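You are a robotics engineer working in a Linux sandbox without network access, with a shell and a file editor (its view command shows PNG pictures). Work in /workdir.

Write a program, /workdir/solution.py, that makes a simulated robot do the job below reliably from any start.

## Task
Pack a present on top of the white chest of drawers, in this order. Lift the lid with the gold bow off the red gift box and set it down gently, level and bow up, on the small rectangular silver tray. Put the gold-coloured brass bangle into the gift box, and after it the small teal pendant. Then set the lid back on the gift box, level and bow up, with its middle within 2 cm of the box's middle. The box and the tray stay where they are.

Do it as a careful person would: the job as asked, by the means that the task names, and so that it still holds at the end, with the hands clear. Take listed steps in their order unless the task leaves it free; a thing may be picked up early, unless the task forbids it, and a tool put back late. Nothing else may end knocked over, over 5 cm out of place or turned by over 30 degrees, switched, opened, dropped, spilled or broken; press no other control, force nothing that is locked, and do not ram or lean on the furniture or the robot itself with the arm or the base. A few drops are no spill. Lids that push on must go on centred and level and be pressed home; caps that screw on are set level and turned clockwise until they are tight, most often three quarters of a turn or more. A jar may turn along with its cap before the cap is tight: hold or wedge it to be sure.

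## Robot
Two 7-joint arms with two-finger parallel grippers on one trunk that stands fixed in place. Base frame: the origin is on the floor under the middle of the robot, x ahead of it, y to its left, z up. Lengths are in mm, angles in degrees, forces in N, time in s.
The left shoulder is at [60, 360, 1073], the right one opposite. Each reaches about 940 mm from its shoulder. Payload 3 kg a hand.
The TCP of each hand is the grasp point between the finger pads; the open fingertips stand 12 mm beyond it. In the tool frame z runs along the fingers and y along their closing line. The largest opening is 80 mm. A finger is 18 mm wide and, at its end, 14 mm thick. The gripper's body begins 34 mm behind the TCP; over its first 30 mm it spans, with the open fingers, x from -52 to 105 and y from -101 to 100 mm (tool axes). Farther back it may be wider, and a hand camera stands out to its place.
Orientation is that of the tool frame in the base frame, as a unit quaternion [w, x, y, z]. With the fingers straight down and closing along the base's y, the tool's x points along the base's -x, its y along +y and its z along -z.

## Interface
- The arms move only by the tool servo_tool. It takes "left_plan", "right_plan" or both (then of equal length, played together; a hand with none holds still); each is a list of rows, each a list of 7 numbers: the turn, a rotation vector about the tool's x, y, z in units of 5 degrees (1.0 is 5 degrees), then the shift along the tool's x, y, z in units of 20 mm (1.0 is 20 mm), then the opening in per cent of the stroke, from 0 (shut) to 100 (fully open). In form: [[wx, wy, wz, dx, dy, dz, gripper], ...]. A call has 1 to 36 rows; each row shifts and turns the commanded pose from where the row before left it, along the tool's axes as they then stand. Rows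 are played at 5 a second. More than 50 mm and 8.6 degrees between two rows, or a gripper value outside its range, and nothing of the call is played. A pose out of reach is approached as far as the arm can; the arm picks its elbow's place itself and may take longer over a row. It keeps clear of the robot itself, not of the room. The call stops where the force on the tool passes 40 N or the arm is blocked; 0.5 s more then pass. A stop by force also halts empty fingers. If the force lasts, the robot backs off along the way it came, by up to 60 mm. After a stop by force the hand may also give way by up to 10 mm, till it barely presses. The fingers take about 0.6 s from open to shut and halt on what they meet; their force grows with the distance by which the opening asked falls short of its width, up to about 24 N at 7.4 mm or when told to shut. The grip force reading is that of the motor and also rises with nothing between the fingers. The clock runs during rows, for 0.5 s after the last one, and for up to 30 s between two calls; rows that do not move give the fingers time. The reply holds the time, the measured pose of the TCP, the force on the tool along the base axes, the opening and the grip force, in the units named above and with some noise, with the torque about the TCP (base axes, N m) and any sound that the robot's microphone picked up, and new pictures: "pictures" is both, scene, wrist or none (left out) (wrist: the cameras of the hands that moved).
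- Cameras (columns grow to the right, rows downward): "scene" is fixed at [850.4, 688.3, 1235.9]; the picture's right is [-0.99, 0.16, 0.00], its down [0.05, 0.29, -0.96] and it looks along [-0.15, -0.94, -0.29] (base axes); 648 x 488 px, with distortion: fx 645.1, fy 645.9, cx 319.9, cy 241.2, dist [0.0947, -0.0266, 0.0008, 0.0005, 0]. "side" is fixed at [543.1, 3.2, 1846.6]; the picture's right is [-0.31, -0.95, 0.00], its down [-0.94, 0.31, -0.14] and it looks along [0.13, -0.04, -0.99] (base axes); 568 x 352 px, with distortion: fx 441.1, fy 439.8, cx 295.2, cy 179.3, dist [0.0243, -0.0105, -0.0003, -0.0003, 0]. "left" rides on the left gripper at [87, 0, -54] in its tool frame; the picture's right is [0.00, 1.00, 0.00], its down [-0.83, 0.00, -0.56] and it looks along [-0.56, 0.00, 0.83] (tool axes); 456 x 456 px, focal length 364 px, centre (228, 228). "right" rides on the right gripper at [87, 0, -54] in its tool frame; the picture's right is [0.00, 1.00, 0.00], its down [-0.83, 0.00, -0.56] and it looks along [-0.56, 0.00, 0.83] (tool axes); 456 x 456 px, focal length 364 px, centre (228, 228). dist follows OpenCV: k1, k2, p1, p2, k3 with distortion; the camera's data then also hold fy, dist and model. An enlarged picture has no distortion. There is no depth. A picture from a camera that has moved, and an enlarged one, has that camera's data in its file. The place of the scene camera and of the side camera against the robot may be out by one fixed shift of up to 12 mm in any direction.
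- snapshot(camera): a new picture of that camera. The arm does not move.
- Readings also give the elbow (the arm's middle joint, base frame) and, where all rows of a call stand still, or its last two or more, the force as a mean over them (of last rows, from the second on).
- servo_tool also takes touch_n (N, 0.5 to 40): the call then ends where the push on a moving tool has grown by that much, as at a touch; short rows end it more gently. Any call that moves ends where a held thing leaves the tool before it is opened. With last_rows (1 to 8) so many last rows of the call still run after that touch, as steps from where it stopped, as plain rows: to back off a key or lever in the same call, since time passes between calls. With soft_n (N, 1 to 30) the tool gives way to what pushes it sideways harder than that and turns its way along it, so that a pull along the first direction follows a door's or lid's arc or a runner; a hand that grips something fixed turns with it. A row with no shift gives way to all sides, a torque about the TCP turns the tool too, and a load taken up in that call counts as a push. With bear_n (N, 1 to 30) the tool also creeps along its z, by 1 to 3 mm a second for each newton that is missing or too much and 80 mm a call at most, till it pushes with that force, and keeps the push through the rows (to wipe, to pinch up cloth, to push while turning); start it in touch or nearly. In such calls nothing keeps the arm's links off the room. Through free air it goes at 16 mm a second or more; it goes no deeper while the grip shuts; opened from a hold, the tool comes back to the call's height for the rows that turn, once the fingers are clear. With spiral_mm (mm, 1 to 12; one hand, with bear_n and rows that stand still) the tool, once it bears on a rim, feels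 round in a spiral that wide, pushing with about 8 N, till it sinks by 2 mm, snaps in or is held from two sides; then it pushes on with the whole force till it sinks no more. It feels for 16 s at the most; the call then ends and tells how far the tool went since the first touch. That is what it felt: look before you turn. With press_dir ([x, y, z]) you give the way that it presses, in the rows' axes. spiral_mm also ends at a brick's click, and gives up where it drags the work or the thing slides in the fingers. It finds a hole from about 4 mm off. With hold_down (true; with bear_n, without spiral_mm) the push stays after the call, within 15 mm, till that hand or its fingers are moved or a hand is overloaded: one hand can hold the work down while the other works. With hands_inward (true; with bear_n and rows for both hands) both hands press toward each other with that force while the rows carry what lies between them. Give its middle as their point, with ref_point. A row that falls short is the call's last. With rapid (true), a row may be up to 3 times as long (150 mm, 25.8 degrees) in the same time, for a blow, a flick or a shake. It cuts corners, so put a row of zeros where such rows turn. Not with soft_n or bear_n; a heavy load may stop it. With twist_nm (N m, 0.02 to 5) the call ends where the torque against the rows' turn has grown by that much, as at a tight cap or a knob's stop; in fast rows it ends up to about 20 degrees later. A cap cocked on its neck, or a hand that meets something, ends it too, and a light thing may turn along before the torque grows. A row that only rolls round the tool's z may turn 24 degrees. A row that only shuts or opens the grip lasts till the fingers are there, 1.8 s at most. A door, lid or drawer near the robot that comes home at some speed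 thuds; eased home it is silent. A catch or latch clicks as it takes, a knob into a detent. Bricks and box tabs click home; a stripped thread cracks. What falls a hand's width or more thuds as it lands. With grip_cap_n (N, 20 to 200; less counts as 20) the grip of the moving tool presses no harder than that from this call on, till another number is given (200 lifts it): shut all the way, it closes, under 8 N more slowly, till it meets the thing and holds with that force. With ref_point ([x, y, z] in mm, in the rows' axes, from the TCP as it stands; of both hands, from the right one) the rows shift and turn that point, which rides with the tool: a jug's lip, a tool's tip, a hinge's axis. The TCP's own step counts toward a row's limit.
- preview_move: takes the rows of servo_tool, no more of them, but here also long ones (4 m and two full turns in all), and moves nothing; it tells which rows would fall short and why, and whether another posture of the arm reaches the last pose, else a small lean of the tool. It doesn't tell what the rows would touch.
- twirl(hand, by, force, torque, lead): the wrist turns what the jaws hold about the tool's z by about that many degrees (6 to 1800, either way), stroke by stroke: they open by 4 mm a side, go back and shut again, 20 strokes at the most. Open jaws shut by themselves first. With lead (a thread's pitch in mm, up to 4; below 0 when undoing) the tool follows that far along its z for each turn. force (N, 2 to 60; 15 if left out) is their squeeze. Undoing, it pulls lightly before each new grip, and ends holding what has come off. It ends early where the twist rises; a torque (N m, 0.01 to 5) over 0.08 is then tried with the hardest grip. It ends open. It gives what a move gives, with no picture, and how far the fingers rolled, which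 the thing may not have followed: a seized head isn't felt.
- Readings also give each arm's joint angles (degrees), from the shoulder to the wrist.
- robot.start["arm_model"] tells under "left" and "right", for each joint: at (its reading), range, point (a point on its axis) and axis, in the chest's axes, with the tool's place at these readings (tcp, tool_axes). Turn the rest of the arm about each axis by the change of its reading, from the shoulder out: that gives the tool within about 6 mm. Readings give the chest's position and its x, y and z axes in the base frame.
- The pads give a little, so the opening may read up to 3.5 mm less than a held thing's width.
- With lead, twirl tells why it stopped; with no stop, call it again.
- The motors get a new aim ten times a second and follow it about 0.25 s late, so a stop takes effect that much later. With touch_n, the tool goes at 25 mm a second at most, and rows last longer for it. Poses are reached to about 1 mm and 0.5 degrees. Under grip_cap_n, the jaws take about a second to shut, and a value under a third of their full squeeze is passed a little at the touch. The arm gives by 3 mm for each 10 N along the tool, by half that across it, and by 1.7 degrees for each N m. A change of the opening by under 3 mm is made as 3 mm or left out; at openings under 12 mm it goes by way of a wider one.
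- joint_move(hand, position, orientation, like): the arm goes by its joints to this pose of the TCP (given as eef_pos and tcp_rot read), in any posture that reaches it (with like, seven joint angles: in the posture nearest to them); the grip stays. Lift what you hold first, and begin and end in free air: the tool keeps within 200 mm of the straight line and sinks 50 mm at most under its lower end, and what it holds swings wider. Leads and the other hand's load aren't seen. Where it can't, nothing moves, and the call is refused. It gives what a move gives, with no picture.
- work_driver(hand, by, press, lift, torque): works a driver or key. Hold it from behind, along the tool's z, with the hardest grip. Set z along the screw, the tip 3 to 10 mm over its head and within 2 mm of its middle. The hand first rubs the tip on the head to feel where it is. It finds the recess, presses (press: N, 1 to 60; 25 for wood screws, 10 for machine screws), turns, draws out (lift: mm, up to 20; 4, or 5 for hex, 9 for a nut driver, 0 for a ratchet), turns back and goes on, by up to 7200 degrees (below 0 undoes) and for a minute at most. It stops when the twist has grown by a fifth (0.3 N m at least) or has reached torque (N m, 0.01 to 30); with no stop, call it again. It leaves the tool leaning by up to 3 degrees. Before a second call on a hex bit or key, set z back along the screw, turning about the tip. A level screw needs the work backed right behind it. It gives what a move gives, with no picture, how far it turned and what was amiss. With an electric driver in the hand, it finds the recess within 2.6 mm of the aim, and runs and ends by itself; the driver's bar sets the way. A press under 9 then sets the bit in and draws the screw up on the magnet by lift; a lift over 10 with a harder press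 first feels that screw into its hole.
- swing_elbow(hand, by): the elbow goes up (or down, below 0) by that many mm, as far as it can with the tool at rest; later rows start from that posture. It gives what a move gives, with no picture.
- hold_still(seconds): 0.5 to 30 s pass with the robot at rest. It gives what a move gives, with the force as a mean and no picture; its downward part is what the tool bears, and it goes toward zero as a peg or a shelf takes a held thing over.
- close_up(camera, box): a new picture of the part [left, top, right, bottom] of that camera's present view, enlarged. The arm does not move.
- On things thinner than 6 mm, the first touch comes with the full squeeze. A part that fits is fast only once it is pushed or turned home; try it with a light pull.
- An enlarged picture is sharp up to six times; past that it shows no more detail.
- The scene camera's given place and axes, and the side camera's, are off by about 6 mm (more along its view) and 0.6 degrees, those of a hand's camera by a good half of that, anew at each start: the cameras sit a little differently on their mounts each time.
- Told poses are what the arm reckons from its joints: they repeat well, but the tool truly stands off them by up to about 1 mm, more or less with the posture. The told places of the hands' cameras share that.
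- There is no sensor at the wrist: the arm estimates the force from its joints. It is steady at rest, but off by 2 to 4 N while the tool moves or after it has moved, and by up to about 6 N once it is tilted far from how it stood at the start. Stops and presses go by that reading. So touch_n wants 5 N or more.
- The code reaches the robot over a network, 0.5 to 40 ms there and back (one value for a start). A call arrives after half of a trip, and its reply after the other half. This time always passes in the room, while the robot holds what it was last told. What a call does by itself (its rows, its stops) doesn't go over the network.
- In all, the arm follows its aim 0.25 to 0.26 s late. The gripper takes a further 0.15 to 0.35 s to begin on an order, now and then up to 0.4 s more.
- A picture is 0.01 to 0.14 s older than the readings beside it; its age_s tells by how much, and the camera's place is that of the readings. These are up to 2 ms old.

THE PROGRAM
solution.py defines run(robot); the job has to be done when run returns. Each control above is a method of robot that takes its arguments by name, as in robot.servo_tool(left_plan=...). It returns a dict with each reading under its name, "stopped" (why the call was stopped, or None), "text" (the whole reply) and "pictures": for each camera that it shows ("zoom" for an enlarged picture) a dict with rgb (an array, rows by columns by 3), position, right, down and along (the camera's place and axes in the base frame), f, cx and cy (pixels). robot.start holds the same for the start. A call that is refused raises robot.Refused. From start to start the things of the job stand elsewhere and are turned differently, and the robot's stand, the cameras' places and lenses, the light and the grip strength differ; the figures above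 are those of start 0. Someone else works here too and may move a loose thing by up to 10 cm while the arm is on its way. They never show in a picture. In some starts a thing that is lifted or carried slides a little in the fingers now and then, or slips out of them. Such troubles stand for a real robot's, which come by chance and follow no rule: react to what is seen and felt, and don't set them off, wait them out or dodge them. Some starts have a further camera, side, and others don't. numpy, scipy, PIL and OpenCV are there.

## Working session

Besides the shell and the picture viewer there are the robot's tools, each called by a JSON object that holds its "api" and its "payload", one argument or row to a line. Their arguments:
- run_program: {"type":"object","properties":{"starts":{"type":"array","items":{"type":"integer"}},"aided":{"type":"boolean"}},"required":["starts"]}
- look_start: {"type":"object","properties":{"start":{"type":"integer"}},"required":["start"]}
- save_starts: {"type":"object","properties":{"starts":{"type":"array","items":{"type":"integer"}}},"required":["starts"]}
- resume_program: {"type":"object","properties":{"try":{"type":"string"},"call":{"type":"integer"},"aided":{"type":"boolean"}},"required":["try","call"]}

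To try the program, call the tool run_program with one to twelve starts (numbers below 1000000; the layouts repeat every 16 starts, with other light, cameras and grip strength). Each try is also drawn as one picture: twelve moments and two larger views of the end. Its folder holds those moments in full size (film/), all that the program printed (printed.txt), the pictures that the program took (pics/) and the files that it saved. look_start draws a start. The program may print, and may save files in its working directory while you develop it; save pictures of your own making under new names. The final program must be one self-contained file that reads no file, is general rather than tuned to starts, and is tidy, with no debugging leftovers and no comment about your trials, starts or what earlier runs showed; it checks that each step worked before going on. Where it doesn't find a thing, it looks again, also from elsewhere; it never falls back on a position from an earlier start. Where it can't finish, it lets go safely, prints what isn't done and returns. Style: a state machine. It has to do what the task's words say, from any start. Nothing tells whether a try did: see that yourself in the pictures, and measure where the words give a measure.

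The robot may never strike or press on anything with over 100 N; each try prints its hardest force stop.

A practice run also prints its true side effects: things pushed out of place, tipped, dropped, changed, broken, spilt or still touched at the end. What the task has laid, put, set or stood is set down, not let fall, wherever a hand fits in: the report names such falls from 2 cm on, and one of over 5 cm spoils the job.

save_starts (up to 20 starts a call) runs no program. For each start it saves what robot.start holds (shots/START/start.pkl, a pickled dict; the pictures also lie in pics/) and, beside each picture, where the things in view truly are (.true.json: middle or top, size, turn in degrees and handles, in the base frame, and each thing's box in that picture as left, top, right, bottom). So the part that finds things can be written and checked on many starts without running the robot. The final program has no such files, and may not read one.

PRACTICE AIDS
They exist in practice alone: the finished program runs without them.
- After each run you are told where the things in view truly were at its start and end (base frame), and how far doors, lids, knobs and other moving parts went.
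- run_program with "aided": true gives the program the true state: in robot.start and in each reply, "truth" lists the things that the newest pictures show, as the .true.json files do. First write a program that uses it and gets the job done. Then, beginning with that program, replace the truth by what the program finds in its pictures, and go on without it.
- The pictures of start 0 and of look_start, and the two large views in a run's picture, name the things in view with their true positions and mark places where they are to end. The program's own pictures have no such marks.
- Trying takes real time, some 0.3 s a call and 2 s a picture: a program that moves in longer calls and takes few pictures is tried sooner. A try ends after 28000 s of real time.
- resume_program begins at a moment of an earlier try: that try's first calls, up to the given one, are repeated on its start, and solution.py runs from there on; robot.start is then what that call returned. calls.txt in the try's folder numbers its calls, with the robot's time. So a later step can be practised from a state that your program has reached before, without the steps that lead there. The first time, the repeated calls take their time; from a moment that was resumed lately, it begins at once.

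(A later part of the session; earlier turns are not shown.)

View /workdir/v/a.png

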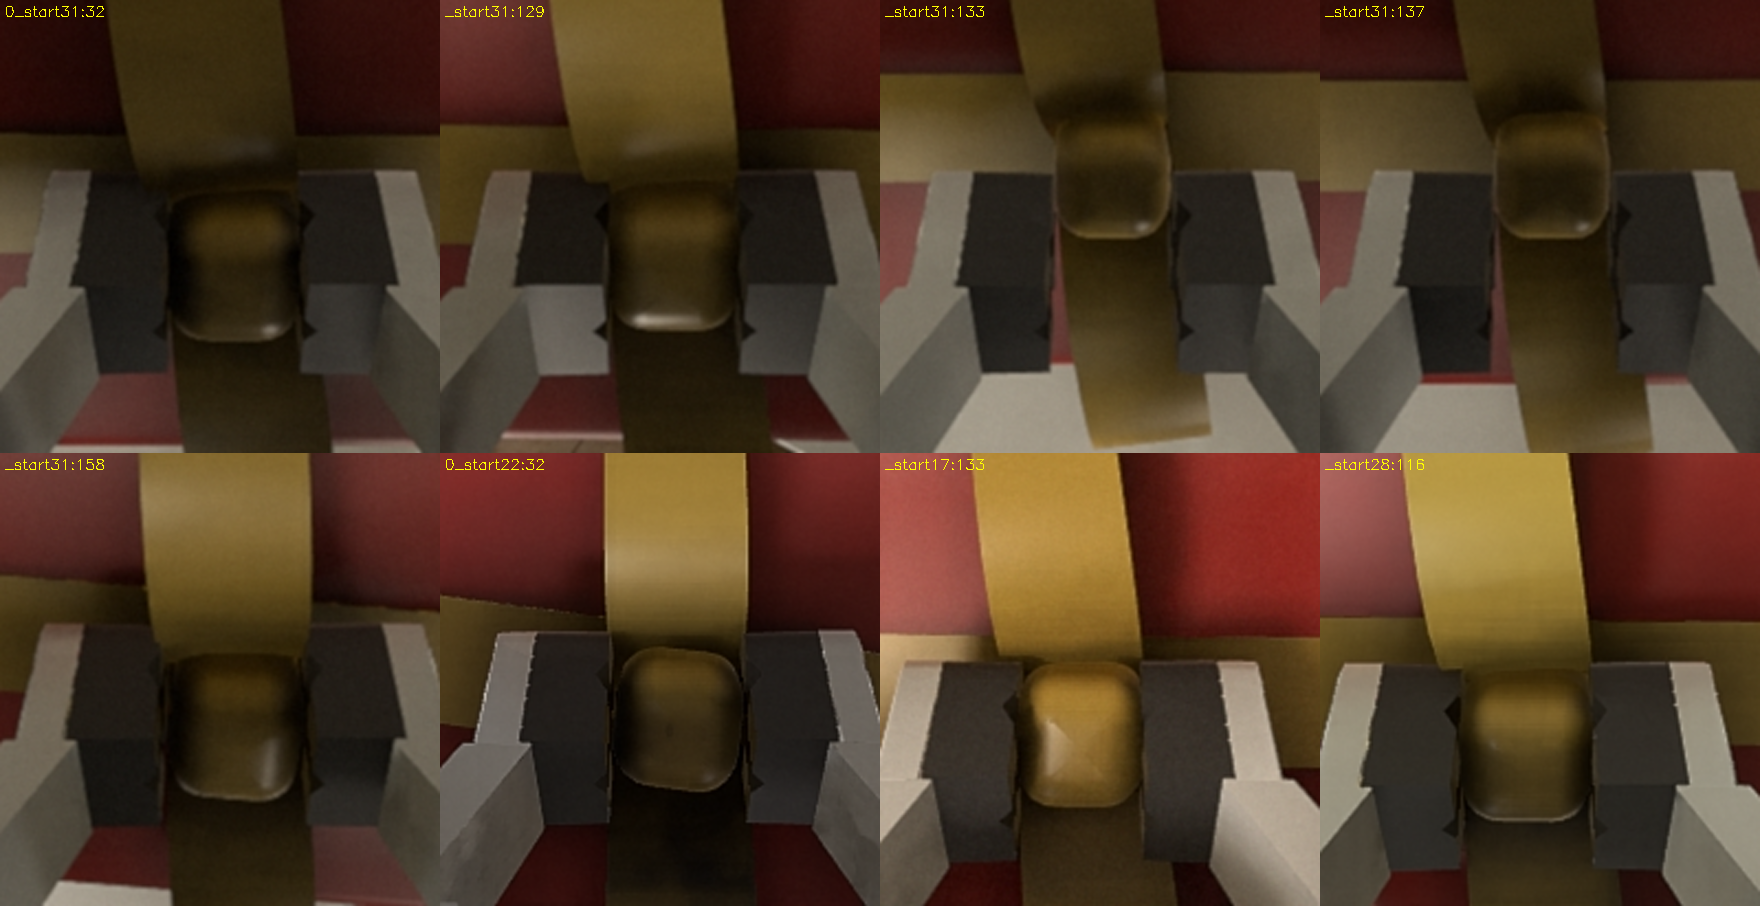

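```bash
cd /workdir && wc -l src/*.py && cat src/a_head.py src/g_job.py
```

```text
  126 src/a_head.py
  426 src/b_see.py
  105 src/c_arm.py
   63 src/d_hand.py
  157 src/e_room.py
  216 src/f_plan.py
  375 src/g_job.py
 1468 total
"""Pack a present: lid onto the tray, bangle and pendant into the gift box, lid back on.

Lengths are in mm and angles in degrees, in the base frame unless noted. The hands work with
their cameras on the far side, leaning forward: that reaches under the wall cabinet and lets
the cameras look straight down.
"""
from collections import namedtuple
from copy import copy
from itertools import product

import cv2
import numpy as np
from scipy import ndimage
from scipy.spatial import cKDTree
from scipy.spatial.transform import Rotation

HANDS = ("left", "right")
SIDE = {"left": 1.0, "right": -1.0}
UP = np.array([0.0, 0.0, 1.0])

# The furniture.
TOP = 860.0
TOP_DEPTH, TOP_WIDTH = 470.0, 930.0
CABINET_BEHIND_FRONT = 306.0
CABINET_UNDERSIDE = TOP + 245.0

# The things. Each has its origin in the middle of its underside.
LID_HALF, LID_HEIGHT, LID_ROUND, LID_BEVEL = 44.2, 29.4, 6.0, 2.5
KNOT_TOP, LOOP_TURN, RIBBON_HALF = 52.0, 7.0, 9.25
LID_SEAT = 6.0
BOX_HALF, BOX_INSIDE, BOX_HEIGHT, BOX_FLOOR = 40.2, 38.7, 32.0, 4.0
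TRAY_HALF, TRAY_HEIGHT = (65.0, 45.0), 9.0
RING_OUTSIDE, RING_INSIDE, RING_HEIGHT = 33.6, 31.8, 16.0
DISC_RADIUS, DISC_HEIGHT, FACE_RADIUS, EYE_REACH = 13.0, 5.5, 11.5, 21.0

# The gripper, in its own frame.
STROKE = 80.0
FINGER_HALF, FINGER_TIP, FINGER_THICK = 10.1, 12.0, 14.0
PAD_THICK, PAD_BACK = 9.0, -3.1
PAD_PROFILE = ((10.1, PAD_BACK), (-10.1, PAD_BACK), (10.1, 9.8), (7.9, FINGER_TIP))


# ---------------------------------------------------------------- poses

def turn(vector):
    """The rotation matrix of a rotation vector."""
    return cv2.Rodrigues(np.radians(np.asarray(vector, float)))[0]


def turn_of(matrix):
    """The rotation vector of a rotation matrix."""
    return Rotation.from_matrix(matrix).as_rotvec(degrees=True)


def wrap(angle, period=360.0):
    return (angle + period / 2) % period - period / 2


def toward(heading):
    return np.array([np.cos(np.radians(heading)), np.sin(np.radians(heading)), 0.0])


def heading_of(vector):
    return float(np.degrees(np.arctan2(vector[1], vector[0])))


def apart(a, b):
    """The level distance between two points."""
    return float(np.hypot(a[0] - b[0], a[1] - b[1]))


class Pose:
    """A place p and axes R (as columns)."""

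    def __init__(self, p, R=np.eye(3)):
        self.p, self.R = np.asarray(p, float), R

    def __matmul__(self, other):
        return Pose(self(other.p), self.R @ other.R)

    def __call__(self, points):
        return np.asarray(points) @ self.R.T + self.p

    def inverse(self):
        return Pose(-self.R.T @ self.p, self.R.T)

    def moved(self, shift):
        return Pose(self.p + shift, self.R)

    def at_height(self, z):
        return Pose([self.p[0], self.p[1], z], self.R)

    def steps_to(self, goal, shift, angle):
        """Evenly spaced poses on the straight way to goal, the last being goal."""
        way, twist = goal.p - self.p, turn_of(self.R.T @ goal.R)
        n = int(np.ceil(max(np.linalg.norm(way) / shift, np.linalg.norm(twist) / angle, 1)))
        return [Pose(self.p + way * k / n, self.R @ turn(twist * k / n)) for k in range(1, n + 1)]

    @property
    def yaw(self):
        return heading_of(self.R[:, 1]) - 90.0

    @property
    def tilt(self):
        return float(np.degrees(np.arccos(np.clip(self.R[2, 2], -1, 1))))

    def __repr__(self):
        return "[%.1f, %.1f, %.1f] yaw %.1f tilt %.1f" % (*self.p, wrap(self.yaw), self.tilt)


def level(x, y, z, yaw=0.0):
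    return Pose([x, y, z], turn(UP * yaw))


def leaning(heading, lean):
    """Tool axes with the fingers leaning toward heading and the camera on the far side."""
    return turn(UP * heading) @ turn([0, -lean, 0]) @ np.diag([1.0, -1.0, -1.0])


def corners(xs, ys, zs):
    return np.array(list(product(xs, ys, zs)), float)


def circle(radius, z, n=48):
    a = np.linspace(0, 2 * np.pi, n, endpoint=False)
    return np.stack([radius * np.cos(a), radius * np.sin(a), np.full(n, z)], 1)


# ---------------------------------------------------------------- the job

STEPS = (("lid", "tray"), ("bangle", "box"), ("pendant", "box"), ("lid", "box"))
STEP_NAMES = ("the lid onto the tray", "the bangle into the box", "the pendant into the box", "the lid onto the box")
MOST_TRIES, MOST_MISSES, MOST_STATES = 10, 4, 250


def parked(hand):
    return Pose([560, SIDE[hand.name] * 450, TOP + 290], leaning(0, 35))


def survey_poses(hand):
    return [Pose([650, SIDE[hand.name] * y, TOP + 385], leaning(0, 45)) for y in (450, 260, 70)]


class Packer:
    """The state machine. Each state is a method that gives the next state, or None at the end."""

    def __init__(self, robot):
        self.robot = robot
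        self.hands = [Hand(robot, name) for name in HANDS]
        self.hand = None        # the hand that is out over the top
        self.scene = None
        self.step = self.tries = self.searches = self.misses = 0
        self.plan = None
        self.held = None        # the pose of the thing in the hand, in the tool's frame
        self.taken_from = None

    @property
    def name(self):
        return STEPS[self.step][0]

    @property
    def target(self):
        return STEPS[self.step][1]

    def run(self):
        state = self.unfold
        for _ in range(MOST_STATES):
            try:
                state = state()
            except (Setback, self.robot.Refused) as why:
                print("Setback:", why)
                state = self.recover
            if state is None:
                return
        self.give_up()

    # ------------------------------------------------------------ states

    def unfold(self):
        """Turns both cameras to the far side, outward round, and finds where they truly sit."""
        for hand in self.hands:
            side = SIDE[hand.name]
            hand.move(Pose([580, side * 300, TOP + 320], leaning(90 * side, 0)))
            hand.move(Pose([600, side * 380, TOP + 340], leaning(0, 15)))
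        return self.survey

    def survey(self):
        """Pictures the whole top from above and finds the things and the clutter on it."""
        self.use(None)
        views = []
        for hand in self.hands:
            own = []
            hand.set_fingers(STROKE)
            for pose in survey_poses(hand):
                hand.move(pose)
                own.append(hand.look())
            hand.move(parked(hand))
            if self.scene is None:
                hand.mount = calibrate([hand.first_view, *own])
            views += own
        scene = self.scene = self.scene or Scene(views)
        if "box" in scene.poses and not scene.holds("box", "lid"):
            scene.locate_box(views, 150)
        for name in ("tray", "lid", "bangle", "pendant"):
            covered = name == "tray" and scene.holds("tray", "lid") or name != "lid" and scene.holds("box", name)
            if not covered and not scene.locate(name, views):
                scene.poses.pop(name, None)
        self.note_closed_box()
        scene.map_clutter(views)
        return self.choose

    def choose(self):
        """Picks the step that is due, and a hand and grip for it."""
        scene, step = self.scene, self.due_step()
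        if step == len(STEPS):
            return self.finish
        if step != self.step:
            self.step, self.tries, self.searches = step, 0, 0
        self.tries += 1
        if self.tries > MOST_TRIES:
            return self.give_up
        if self.name not in scene.poses or self.target not in scene.poses:
            return self.search
        self.plan = best_transfer(scene, self.hands, self.name, self.target, self.hand)
        if self.name == "bangle" and (self.plan is None or self.plan.score < 0):
            drag = best_drag(scene, self.hands)
            if drag and (self.plan is None or drag.score > self.plan.score + 12):
                self.plan = drag
        if self.plan is None:
            print("No clear way to take the", self.name)
            self.tries += 3
            return self.survey
        return self.approach

    def approach(self):
        """Looks at the thing from near by, and again from right over it."""
        self.use(self.plan.hand)
        self.hand.set_fingers(self.plan.opening)
        for close in (False, True):
            before = self.scene.poses[self.name]
            tool = before @ self.plan.grip
            if close:
                self.travel(tool.moved(UP * (lift_at(self.scene, before.p) if self.plan.shift is None else HOOK_LIFT)))
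            else:
                self.travel_to_best(vantages(tool, 45, 55))
            closed = self.scene.holds("box", "lid")
            pose = self.scene.locate(self.name, [self.hand.look()], 140)
            if pose is None:
                return self.search
            if closed and self.step == 0:
                self.scene.poses["box"] = level(*pose.p[:2], TOP, pose.yaw)
            if apart(pose.p, before.p) > 12 or np.linalg.norm(turn_of(pose.R @ before.R.T)) > 16:
                return self.choose
        return self.grasp if self.plan.shift is None else self.draw_nearer

    def draw_nearer(self):
        """Hooks a fingertip into the bangle and slides it to where it can be gripped."""
        self.reach_down()
        self.hand.move(self.hand.pose.moved(self.plan.shift), SLOW)
        self.hand.move(self.hand.pose.moved(-3 * self.plan.shift / np.linalg.norm(self.plan.shift)), SLOW)
        self.scene.poses["bangle"] = self.scene.poses["bangle"].moved(self.plan.shift)
        self.hand.rise(HOOK_LIFT)
        return self.choose

    def grasp(self):
        """Grips the thing and lifts it just clear."""
        hand, pose, grip = self.hand, self.scene.poses[self.name], GRIPS[self.name]
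        self.reach_down()
        hand.set_fingers(grip.squeeze)
        if not -4 < hand.opening - grip.width < (10 if self.name == "pendant" else 5):
            hand.set_fingers(grip.entry)
            raise Setback(f"the fingers missed the {self.name}")
        self.taken_from = pose
        self.held, self.misses = hand.pose.inverse() @ pose, 0
        hand.rise(lift_at(self.scene, pose.p))
        return self.carry if self.still_held(hand.look()) else self.recover

    def carry(self):
        """Brings the thing to just short of its target, and looks at both."""
        place, before = self.placement(), self.scene.poses[self.target]
        if place is None or self.misses > MOST_MISSES:
            return self.put_back
        back = {"lid": 95, "bangle": 80, "pendant": 60}[self.name]
        self.travel_to_best(vantages(place.tool, back, CARRY_HEIGHT - (place.tool @ self.held).p[2]))
        view = self.hand.look()
        if not self.still_held(view):
            return self.recover
        view = view.without((self.hand.pose @ self.held)(BODIES[self.name]))
        if self.target == "tray":
            return self.put_back if self.tries < 4 and tray_is_gone(before, view) else self.set_down
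        pose = self.scene.locate_box([view], 140)
        if pose is None:
            return self.put_back
        if apart(pose.p, before.p) > 15:
            self.misses += 1
            return self.carry
        return self.set_down

    def set_down(self):
        """Lowers the thing onto its seat, and lets go only if it got there."""
        hand = self.hand
        for close in (False, True):
            place = self.placement()
            if place is None:
                return self.put_back
            over = place.tool.moved(UP * lift_at(self.scene, (place.tool @ self.held).p))
            if close:
                hand.move(over, SLOW)
            else:
                self.travel(over, touched_at(self.target))
                if not self.still_held(hand.look()):
                    return self.recover
        hand.lower(place.tool, 0.0 if self.name == "pendant" else 5.0)
        if hand.pose.p[2] - place.tool.p[2] > {"lid": 5.0, "bangle": 9.0, "pendant": 13.0}[self.name]:
            self.misses += 1
            raise Setback(f"the {self.name} stopped short of its seat")
        self.let_go()
        return self.check

    def check(self):
        """Looks whether the thing lies where it was put."""
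        self.travel_to_best(vantages(self.hand.pose, 45, 20))
        view = self.hand.look()
        if self.name != "lid":
            self.scene.locate_box([view], 30)
        return self.choose if self.scene.locate(self.name, [view], 140) else self.search

    def put_back(self):
        """Returns the thing to where it came from, so as to look at everything anew."""
        self.return_thing()
        return self.survey

    def recover(self):
        """After a setback: gets clear, and goes on with the thing in the hand or looks for it."""
        self.tries += 1
        if self.scene is None or self.tries > MOST_TRIES + 4:
            return self.give_up
        if self.hand is None:
            return self.survey
        hand = self.hand
        if self.held is not None and self.still_held(hand.look()):
            hand.rise(float(np.clip(CARRY_HEIGHT - (hand.pose @ self.held).p[2], 0, self.lift())))
            self.misses += 1
            return self.carry
        if self.held is not None:
            print("Lost the", self.name)
            self.scene.poses[self.name] = level(*(hand.pose @ self.held).p[:2], TOP)
            self.held = None
            hand.set_fingers(GRIPS[self.name].entry)
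        hand.rise(float(np.clip(TOP + 90 - hand.pose.p[2], 0, self.lift())))
        return self.search

    def search(self):
        """Looks for a missing thing: where it was, then from above, then closely all over the top."""
        scene = self.scene
        name = self.name if self.target in scene.poses or self.name not in scene.poses else self.target
        self.searches += 1
        if name in scene.poses and self.peer(name, scene.poses[name].p):
            self.searches = 0
            return self.choose
        if self.searches == 1:
            return self.survey
        places = [scene.poses[other].p for other in ("box", "tray") if other in scene.poses]
        places += [np.array([scene.front + x, scene.middle + y, TOP])
                   for y in (0, -170, 170, -340, 340) for x in (90, 230, 370)]
        scene.poses.pop(name, None)
        if any(self.peer(name, place) for place in places):
            self.searches = 0
            self.note_closed_box()
            return self.choose
        print("Can't find the", name)
        return self.give_up

    def finish(self):
        self.use(None)
        print("The present is packed.")

    def give_up(self):
        """Sets down what is held, withdraws and tells what is left."""
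        for action in (self.return_thing, self.let_go, lambda: self.use(None)):
            try:
                action()
            except (Setback, self.robot.Refused) as why:
                print("Setback:", why)
        print("Not done:", "; ".join(STEP_NAMES[self.step:]))

    # ------------------------------------------------------------ what the states share

    def due_step(self):
        """The first step whose result is not there. The lid's stay on the tray counts once it was seen."""
        holds = self.scene.holds
        if self.step == 0 and not holds("tray", "lid"):
            return 0
        due = next((k for k in (1, 2, 3) if not holds(STEPS[k][1], STEPS[k][0])), len(STEPS))
        return 0 if due < 3 and holds("box", "lid") else due

    def note_closed_box(self):
        """At the outset the box is hidden under its lid."""
        poses = self.scene.poses
        if "box" not in poses and "lid" in poses:
            poses["box"] = level(*poses["lid"].p[:2], TOP, poses["lid"].yaw)
            poses["lid"] = poses["box"].moved(UP * LID_SEAT)

    def use(self, hand):
        """Parks the hand that is out, unless it is the one wanted."""
        if self.hand not in (None, hand):
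            self.travel(parked(self.hand))
        self.hand = hand

    def space(self, touched=()):
        return Space(self.scene, self.hand.opening, touched, self.held and (self.name, self.held))

    def travel(self, goal, touched=()):
        hand = self.hand
        way = self.space(touched).route(hand.arm, hand.joints, hand.pose, goal)
        if way is None:
            raise Setback("no clear way")
        for pose in way:
            hand.move(pose, FAST if self.held is None else CAREFUL)

    def travel_to_best(self, options):
        station = self.space().best(self.hand.arm, self.hand.joints, options)
        if station is None:
            raise Setback("no clear place to look from")
        self.travel(station.tool)

    def peer(self, name, place):
        """Looks closely at a place with the hand that gets there best. Tells whether the thing showed."""
        space, stations = Space(self.scene, STROKE), []
        for hand in self.hands:
            bearing = heading_of(place - hand.arm.shoulder)
            options = [(Pose([*place[:2], TOP + height] - back * toward(bearing + swerve), leaning(bearing + swerve, lean)),
                        0.2 * (110 - height) + 0.2 * abs(back - 40) - 8 * (hand is self.hand))
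                       for swerve, lean, height, back in product((0, -25), (30, 40), (110, 90), (40, 90))]
            stations.append((space.best(hand.arm, hand.joints, options), hand))
        station, hand = max(stations, key=lambda item: item[0].score if item[0] else -np.inf)
        if station is None:
            return False
        self.use(hand)
        self.travel(station.tool)
        hand.set_fingers(STROKE)
        return self.scene.locate(name, [hand.look()]) is not None

    def reach_down(self):
        """Lowers the fingers to the planned grip. For the flat pendant they feel for the surface under it."""
        hand, tool = self.hand, self.scene.poses[self.name] @ self.plan.grip
        hand.move(tool.at_height(hand.pose.p[2]), SLOW)
        touched = hand.lower(tool, 5.0 if self.name == "pendant" else 0.0)
        if hand.pose.p[2] - tool.p[2] > 2.5:
            raise Setback(f"the fingers met something over the {self.name}")
        if touched:
            hand.rise(DISC_GRIP)

    def still_held(self, view):
        """Whether the thing shows in the fingers; notes how it sits there now."""
        hand = self.hand
        if abs(hand.opening - hand.asked) < 4:
            return False
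        edges, spread = bangle_edges, (4, 4, 4, 4, 4, 5)
        if self.name == "lid":
            edges, view = held_lid_edges, view.without(self.scene.poses["box"](BOX_SHAPE))
        elif self.name == "pendant":
            edges, spread = pendant_back_edges if self.scene.face_down else pendant_edges, (4, 4, 1, 0.02, 0.02, 0.02)
        pose, share, _ = fit_thing(edges, hand.pose @ self.held, [view], spread)
        if share < 0.75:
            wide = fit_thing(edges, pose, [view], 2.5 * np.array(spread), (30, 22, 16, 12, 8, 5, 3, 2, 2))
            pose, share, _ = max((pose, share, 0), wide, key=lambda fit: fit[1])
        if share > 0.35:
            self.held = hand.pose.inverse() @ pose
        return True

    def lift(self):
        return lift_at(self.scene, [*self.hand.pose.p[:2], TOP + BOX_FLOOR])

    def placement(self):
        return best_place(self.scene, self.hand.arm, self.hand.joints, self.name, self.held, self.target)

    def return_thing(self):
        if self.held is not None:
            tool = self.taken_from @ self.held.inverse()
            self.travel(tool.moved(UP * lift_at(self.scene, self.taken_from.p)), ("box", "tray"))
            self.hand.lower(tool, 5.0)
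            self.let_go()

    def let_go(self):
        """Frees the thing and lifts the fingers off it. Inside the bangle they have little room to open."""
        if self.held is None:
            return
        hand = self.hand
        self.scene.poses[self.name], self.held = hand.pose @ self.held, None
        if self.name == "pendant":
            hand.set_fingers(hand.opening + 5)
            hand.rise(3.0)
            hand.set_fingers(15.0)
        else:
            hand.set_fingers(GRIPS[self.name].entry)
        hand.rise(lift_at(self.scene, self.scene.poses[self.name].p))


def run(robot):
    Packer(robot).run()
```

```bash
cd /workdir && cat src/f_plan.py src/d_hand.py
```

```text
# ---------------------------------------------------------------- planning

LEANS = (15, 20, 25, 30, 35, 39, 42, 45)
ROOMY, TIGHT = 14.0, 4.0

# The fingers' opening on the way in, as asked for the grip and as it then reads; the best lean.
Grip = namedtuple("Grip", "entry squeeze width lean")
GRIPS = {"lid": Grip(38.0, 0.0, 17.0, 33), "bangle": Grip(12.0, 44.0, 33.0, 28), "pendant": Grip(37.0, 0.0, 24.6, 18)}
KNOT_GRIP, RING_GRIP, DISC_GRIP, DISC_RELEASE = 46.0, 4.5, 1.5, 6.5
HOOK_DEPTH, HOOK_LIFT = 9.0, 15.0

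CARRY_HEIGHT, HOVER = TOP + BOX_HEIGHT + 8.0, 20.0

Station = namedtuple("Station", "score tool joints")


def lift_at(scene, place):
    """How far the hand goes straight up and down over a thing at this place."""
    at_box = "box" in scene.poses and apart(place, scene.poses["box"].p) < 70
    return max(HOVER, CARRY_HEIGHT - place[2] if at_box else 0)


class Space:
    """How clear of everything a hand stays. Its fingers and their load may touch the things in touched."""

    def __init__(self, scene, opening, touched=(), load=None):
        carried = () if load is None else (load[0],)
        self.front = scene.front
        self.for_body, self.for_tips = scene.tree(carried), scene.tree((*carried, *touched))
        self.tips = finger_spheres(opening)
        if load is not None:
            underside = BODIES[load[0]][BODIES[load[0]][:, 2] < 1]
            self.tips = np.vstack([self.tips, np.insert(load[1](underside), 3, 1.0, axis=1)])

    def gap(self, tree, spheres):
        x, _, z, radius = spheres.T
        things = tree.query(spheres[:, :3], distance_upper_bound=radius.max() + 30)[0]
        wall = self.front + TOP_DEPTH - x
        cabinet = np.hypot(np.maximum(self.front + CABINET_BEHIND_FRONT - x, 0), np.maximum(CABINET_UNDERSIDE - z, 0))
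        return np.min(np.minimum.reduce([things, wall, cabinet]) - radius)

    def clearance(self, arm, joints, tool):
        """The least gap, that of the fingers counting double as their place is better known."""
        body = np.vstack([arm.spheres(joints), placed(tool, HAND_SPHERES)])
        return min(30.0, np.min(body[:, 2] - body[:, 3]) - TOP, self.gap(self.for_body, body),
                   2 * self.gap(self.for_tips, placed(tool, self.tips)))

    def along(self, arm, joints, poses, enough=TIGHT):
        """The least clearance on the straight ways between the poses, or the first that is under enough."""
        least = np.inf
        for a, b in zip(poses, poses[1:]):
            for tool in a.steps_to(b, 18, 6):
                joints = arm.solve(joints, tool)
                least = -np.inf if joints is None else min(least, self.clearance(arm, joints, tool))
                if least < enough:
                    return least
        return least

    def rate(self, arm, joints, tool, cost, lift):
        """A station, scored by its clearance, also when lifted, and by how easily the arm stands there; or None."""
        askew, gap = abs(wrap(tool_heading(tool) - heading_of(tool.p - arm.shoulder))), np.inf
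        for pose in (tool.moved(UP * lift), tool) if lift else (tool,):
            joints = arm.solve(joints, pose) if askew < 100 else None
            gap = -np.inf if joints is None else min(gap, self.clearance(arm, joints, pose))
            if gap < TIGHT:
                return None
        ease = 0.4 * min(arm.slack(joints), 25) - 0.1 * askew - max(askew - 75, 0)
        return Station(gap - 2 * max(ROOMY - gap, 0) + ease - cost, tool, joints)

    def best(self, arm, joints, options, lift=0.0):
        """The best station among options, which are (tool pose, cost); or None."""
        stations = filter(None, (self.rate(arm, joints, tool, cost, lift) for tool, cost in options))
        return max(stations, key=lambda station: station.score, default=None)

    def route(self, arm, joints, start, goal):
        """The lowest and straightest roomy way to goal as a list of poses, else the clearest, else None."""
        there = arm.solve(joints, goal)
        now = self.clearance(arm, joints, start) - 1
        wanted = min(ROOMY, now, np.inf if there is None else self.clearance(arm, there, goal) - 1)
        base = min(max(start.p[2], goal.p[2]), TOP + 110)
        ways = []
        rises = {0, 12, 25, 45, 70, 110, min(start.p[2] - base, goal.p[2] - base, 0)}
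        for rise, out, back in product(rises, (0, 80, 170), (0, 80, 170)):
            z = base + rise
            way = [start, start.at_height(max(z, start.p[2]))]
            way += [end.at_height(z).moved([-shift, 0, 0]) for end, shift in ((start, out), (goal, back)) if shift]
            way += [goal.at_height(max(z, goal.p[2])), goal]
            way = way[:1] + [b for a, b in zip(way, way[1:]) if b is goal or np.linalg.norm(a.p - b.p) > 1]
            ways.append((6 * abs(rise) + sum(np.linalg.norm(a.p - b.p) for a, b in zip(way, way[1:])), way))
        best, best_gap = None, min(TIGHT - 2, now)
        for _, way in sorted(ways, key=lambda item: item[0]):
            gap = self.along(arm, joints, way, best_gap + 1 if best else best_gap)
            if gap >= best_gap + bool(best):
                best, best_gap = way[1:], gap
                if gap >= wanted:
                    break
        return best


def tool_heading(tool):
    return heading_of(tool.R[:, 1]) + 90.0


def tip_depth(lean):
    """How far the fingertips reach under the TCP."""
    return FINGER_HALF * np.sin(np.radians(lean)) + FINGER_TIP * np.cos(np.radians(lean))


def grips(name, lean):
    """Tool poses in a thing's frame, with their costs: they hold the lid by its knot, the bangle from
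    inside, and the pendant by its rim, clear of its eye."""
    axes, spins = leaning(0, lean), np.arange(0, 360, 7.5)
    if name == "lid":
        place, costs = UP * KNOT_GRIP - 4.5 * axes[:, 2], {1: 0, 181: 0}
    elif name == "bangle":
        place, costs = (-2, 0, RING_GRIP + tip_depth(lean)), dict.fromkeys(spins, 0)
    else:
        place = (0, 0, DISC_GRIP + tip_depth(lean))
        costs = {spin: max(abs(wrap(spin, 180)) - 35, 0) ** 2 / 40 for spin in spins}
    return [(level(0, 0, 0, spin) @ Pose(place, axes), cost) for spin, cost in costs.items()]


def seats(scene, name, target):
    """The poses in which a thing may be let go at its target, with their costs."""
    if target == "tray":
        # Turned against the tray, the lid bridges the tray's rims and lies level.
        base, height = "tray", TRAY_HEIGHT
        costs = {yaw: abs(yaw % 90 - 45) / 10 for yaw in range(0, 360, 5) if 20 <= yaw % 90 <= 70}
    elif name == "lid":
        base, height, costs = "box", LID_SEAT, dict.fromkeys(range(0, 360, 90), 0)
    elif name == "bangle":
        base, height, costs = "box", BOX_FLOOR, dict.fromkeys(np.arange(0, 360, 7.5), 0)
    else:
        base, height, costs = "bangle", BOX_FLOOR + DISC_RELEASE, dict.fromkeys(range(0, 360, 10), 0)
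    pose = scene.poses[base]
    return [(level(*pose.p[:2], TOP + height, pose.yaw + yaw), cost) for yaw, cost in costs.items()]


def vantages(tool, back, rise):
    """Tool poses behind and over tool from which to look at its place, with their costs."""
    return [(tool.moved(UP * (rise + higher) - (back + farther) * toward(tool_heading(tool))),
             0.3 * abs(higher) + 0.4 * abs(farther))
            for higher in (-30, -15, 0, 12, 25, 40, 60) for farther in (-30, -15, 0, 15, 30)]


def touched_at(target):
    return (target, "bangle", "pendant") if target == "box" else (target,)


def beneath(scene, name):
    """The thing and what it lies on or in."""
    return [other for other, pose in scene.poses.items()
            if other == name or other in ("box", "tray") and apart(pose.p, scene.poses[name].p) < 30]


def best_place(scene, arm, joints, name, held, target):
    """The best station at which to let go of a thing that has the pose held in the tool's frame."""
    space = Space(scene, GRIPS[name].width, touched_at(target), (name, held))
    options = seats(scene, name, target)
    return space.best(arm, joints, [(seat @ held.inverse(), cost) for seat, cost in options],
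                      lift_at(scene, options[0][0].p))


# A hand, its pose in the thing's frame and its opening on the way in; for a drag, the shift.
Plan = namedtuple("Plan", "score hand grip opening shift")


def best_transfer(scene, hands, name, target, busy=None):
    """The hand and grip that best take a thing from where it lies to its target, or None."""
    space, pose = Space(scene, GRIPS[name].entry, beneath(scene, name)), scene.poses[name]
    options = []
    for hand, lean in product(hands, LEANS):
        pick = space.best(hand.arm, hand.joints, [(pose @ grip, cost) for grip, cost in grips(name, lean)],
                          lift_at(scene, pose.p))
        if pick:
            options.append((pick, hand, 4 * (hand is busy) - 0.3 * abs(lean - GRIPS[name].lean)))
    best = None
    for pick, hand, bonus in sorted(options, key=lambda option: -option[0].score - option[2]):
        if best and best.score >= pick.score + bonus:
            break
        grip = pose.inverse() @ pick.tool
        place = best_place(scene, hand.arm, pick.joints, name, grip.inverse(), target)
        if place and not (best and best.score >= place.score + bonus):
            best = Plan(min(pick.score, place.score) + bonus, hand, grip, GRIPS[name].entry, None)
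    return best


def best_drag(scene, hands):
    """How to draw a bangle that is out of reach nearer with one or both fingertips hooked into it."""
    ring, options = scene.poses["bangle"], []
    for opening, aside, reach in ((0.0, 0, 24), (STROKE, 47, 26.5), (STROKE, -47, 26.5)):
        space = Space(scene, opening, ["bangle"])
        for hand, lean in product(hands, LEANS[3:]):
            c, s, _ = toward(lean)
            heel = FINGER_TIP * s - FINGER_HALF * c - HOOK_DEPTH * s / c
            hook = Pose((-reach - heel, aside, RING_HEIGHT - HOOK_DEPTH + tip_depth(lean)), leaning(0, lean))
            hooks = [(level(*ring.p, heading) @ hook, 0) for heading in range(-70, 60, 5)]
            station = space.best(hand.arm, hand.joints, hooks, HOOK_LIFT)
            if station:
                options.append((station, hand, opening))
    best = None
    for station, hand, opening in sorted(options, key=lambda option: -option[0].score)[:6]:
        space = Space(scene, opening, load=("bangle", station.tool.inverse() @ ring))
        for swerve, length in product((0, -25, 25), (65, 100)):
            shift = -length * toward(tool_heading(station.tool) + swerve)
            gap = space.along(hand.arm, station.joints, [station.tool, station.tool.moved(shift)])
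            after = gap >= TIGHT and best_transfer(scene.with_pose("bangle", ring.moved(shift)), [hand], "bangle", "box")
            if after:
                plan = Plan(0.7 * min(station.score, 2 * gap) + 0.3 * after.score,
                            hand, ring.inverse() @ station.tool, opening, shift)
                best = best if best and best.score >= plan.score else plan
        if best:
            break
    return best


# ---------------------------------------------------------------- moving a hand

FAST, CAREFUL, SLOW = (40.0, 8.0), (20.0, 5.0), (7.0, 2.0)


class Setback(Exception):
    """A move was cut short, or there is no clear way for it."""


class Hand:
    """One arm with its gripper and its camera."""

    def __init__(self, robot, name):
        self.robot, self.name = robot, name
        self.arm = Arm(name, robot.start)
        self.mount = MOUNT
        self.asked = STROKE
        self.read(robot.start)
        self.first_view = View(robot.start["pictures"][name], self.pose, self.opening)

    def read(self, reply):
        w, x, y, z = reply[self.name + "_tcp_rot"]
        self.pose = Pose(reply[self.name + "_eef_pos"], Rotation.from_quat([x, y, z, w]).as_matrix())
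        self.joints = np.array(reply[self.name + "_joint angles"], float)
        self.opening = float(reply[self.name + "_opening"])

    def play(self, poses, **options):
        """Goes through the poses, one row each, and gives the last reply."""
        rows = []
        for a, b in zip([self.pose] + poses, poses):
            step = a.inverse() @ b
            rows.append([float(v) for v in (*turn_of(step.R) / 5, *step.p / 20, 100 * self.asked / STROKE)])
        for first in range(0, len(rows), 36):
            reply = self.robot.servo_tool(**{self.name + "_plan": rows[first:first + 36]}, **options)
            self.read(reply)
            if reply["stopped"]:
                break
        return reply

    def move(self, goal, pace=FAST):
        reply = self.play(self.pose.steps_to(goal, *pace))
        if reply["stopped"]:
            raise Setback(reply["stopped"])

    def lower(self, goal, beyond=0.0):
        """Feels its way to goal and up to `beyond` lower, slowly at the end. Tells whether it touched."""
        end = goal.moved(-UP * beyond)
        near = goal.moved(UP * min(3.0, self.pose.p[2] - goal.p[2]))
        poses = self.pose.steps_to(near, 2.2, 2.0) + near.steps_to(end, 0.7, 2.0)
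        return bool(self.play(poses, touch_n=6.0)["stopped"])

    def rise(self, by):
        self.move(self.pose.moved(UP * by), SLOW)

    def set_fingers(self, opening):
        self.asked = float(np.clip(opening, 0, STROKE))
        self.play([self.pose] * 2)

    def look(self):
        picture = self.play([self.pose], pictures="wrist")["pictures"][self.name]
        return View(picture, self.pose, self.opening, self.mount)
```

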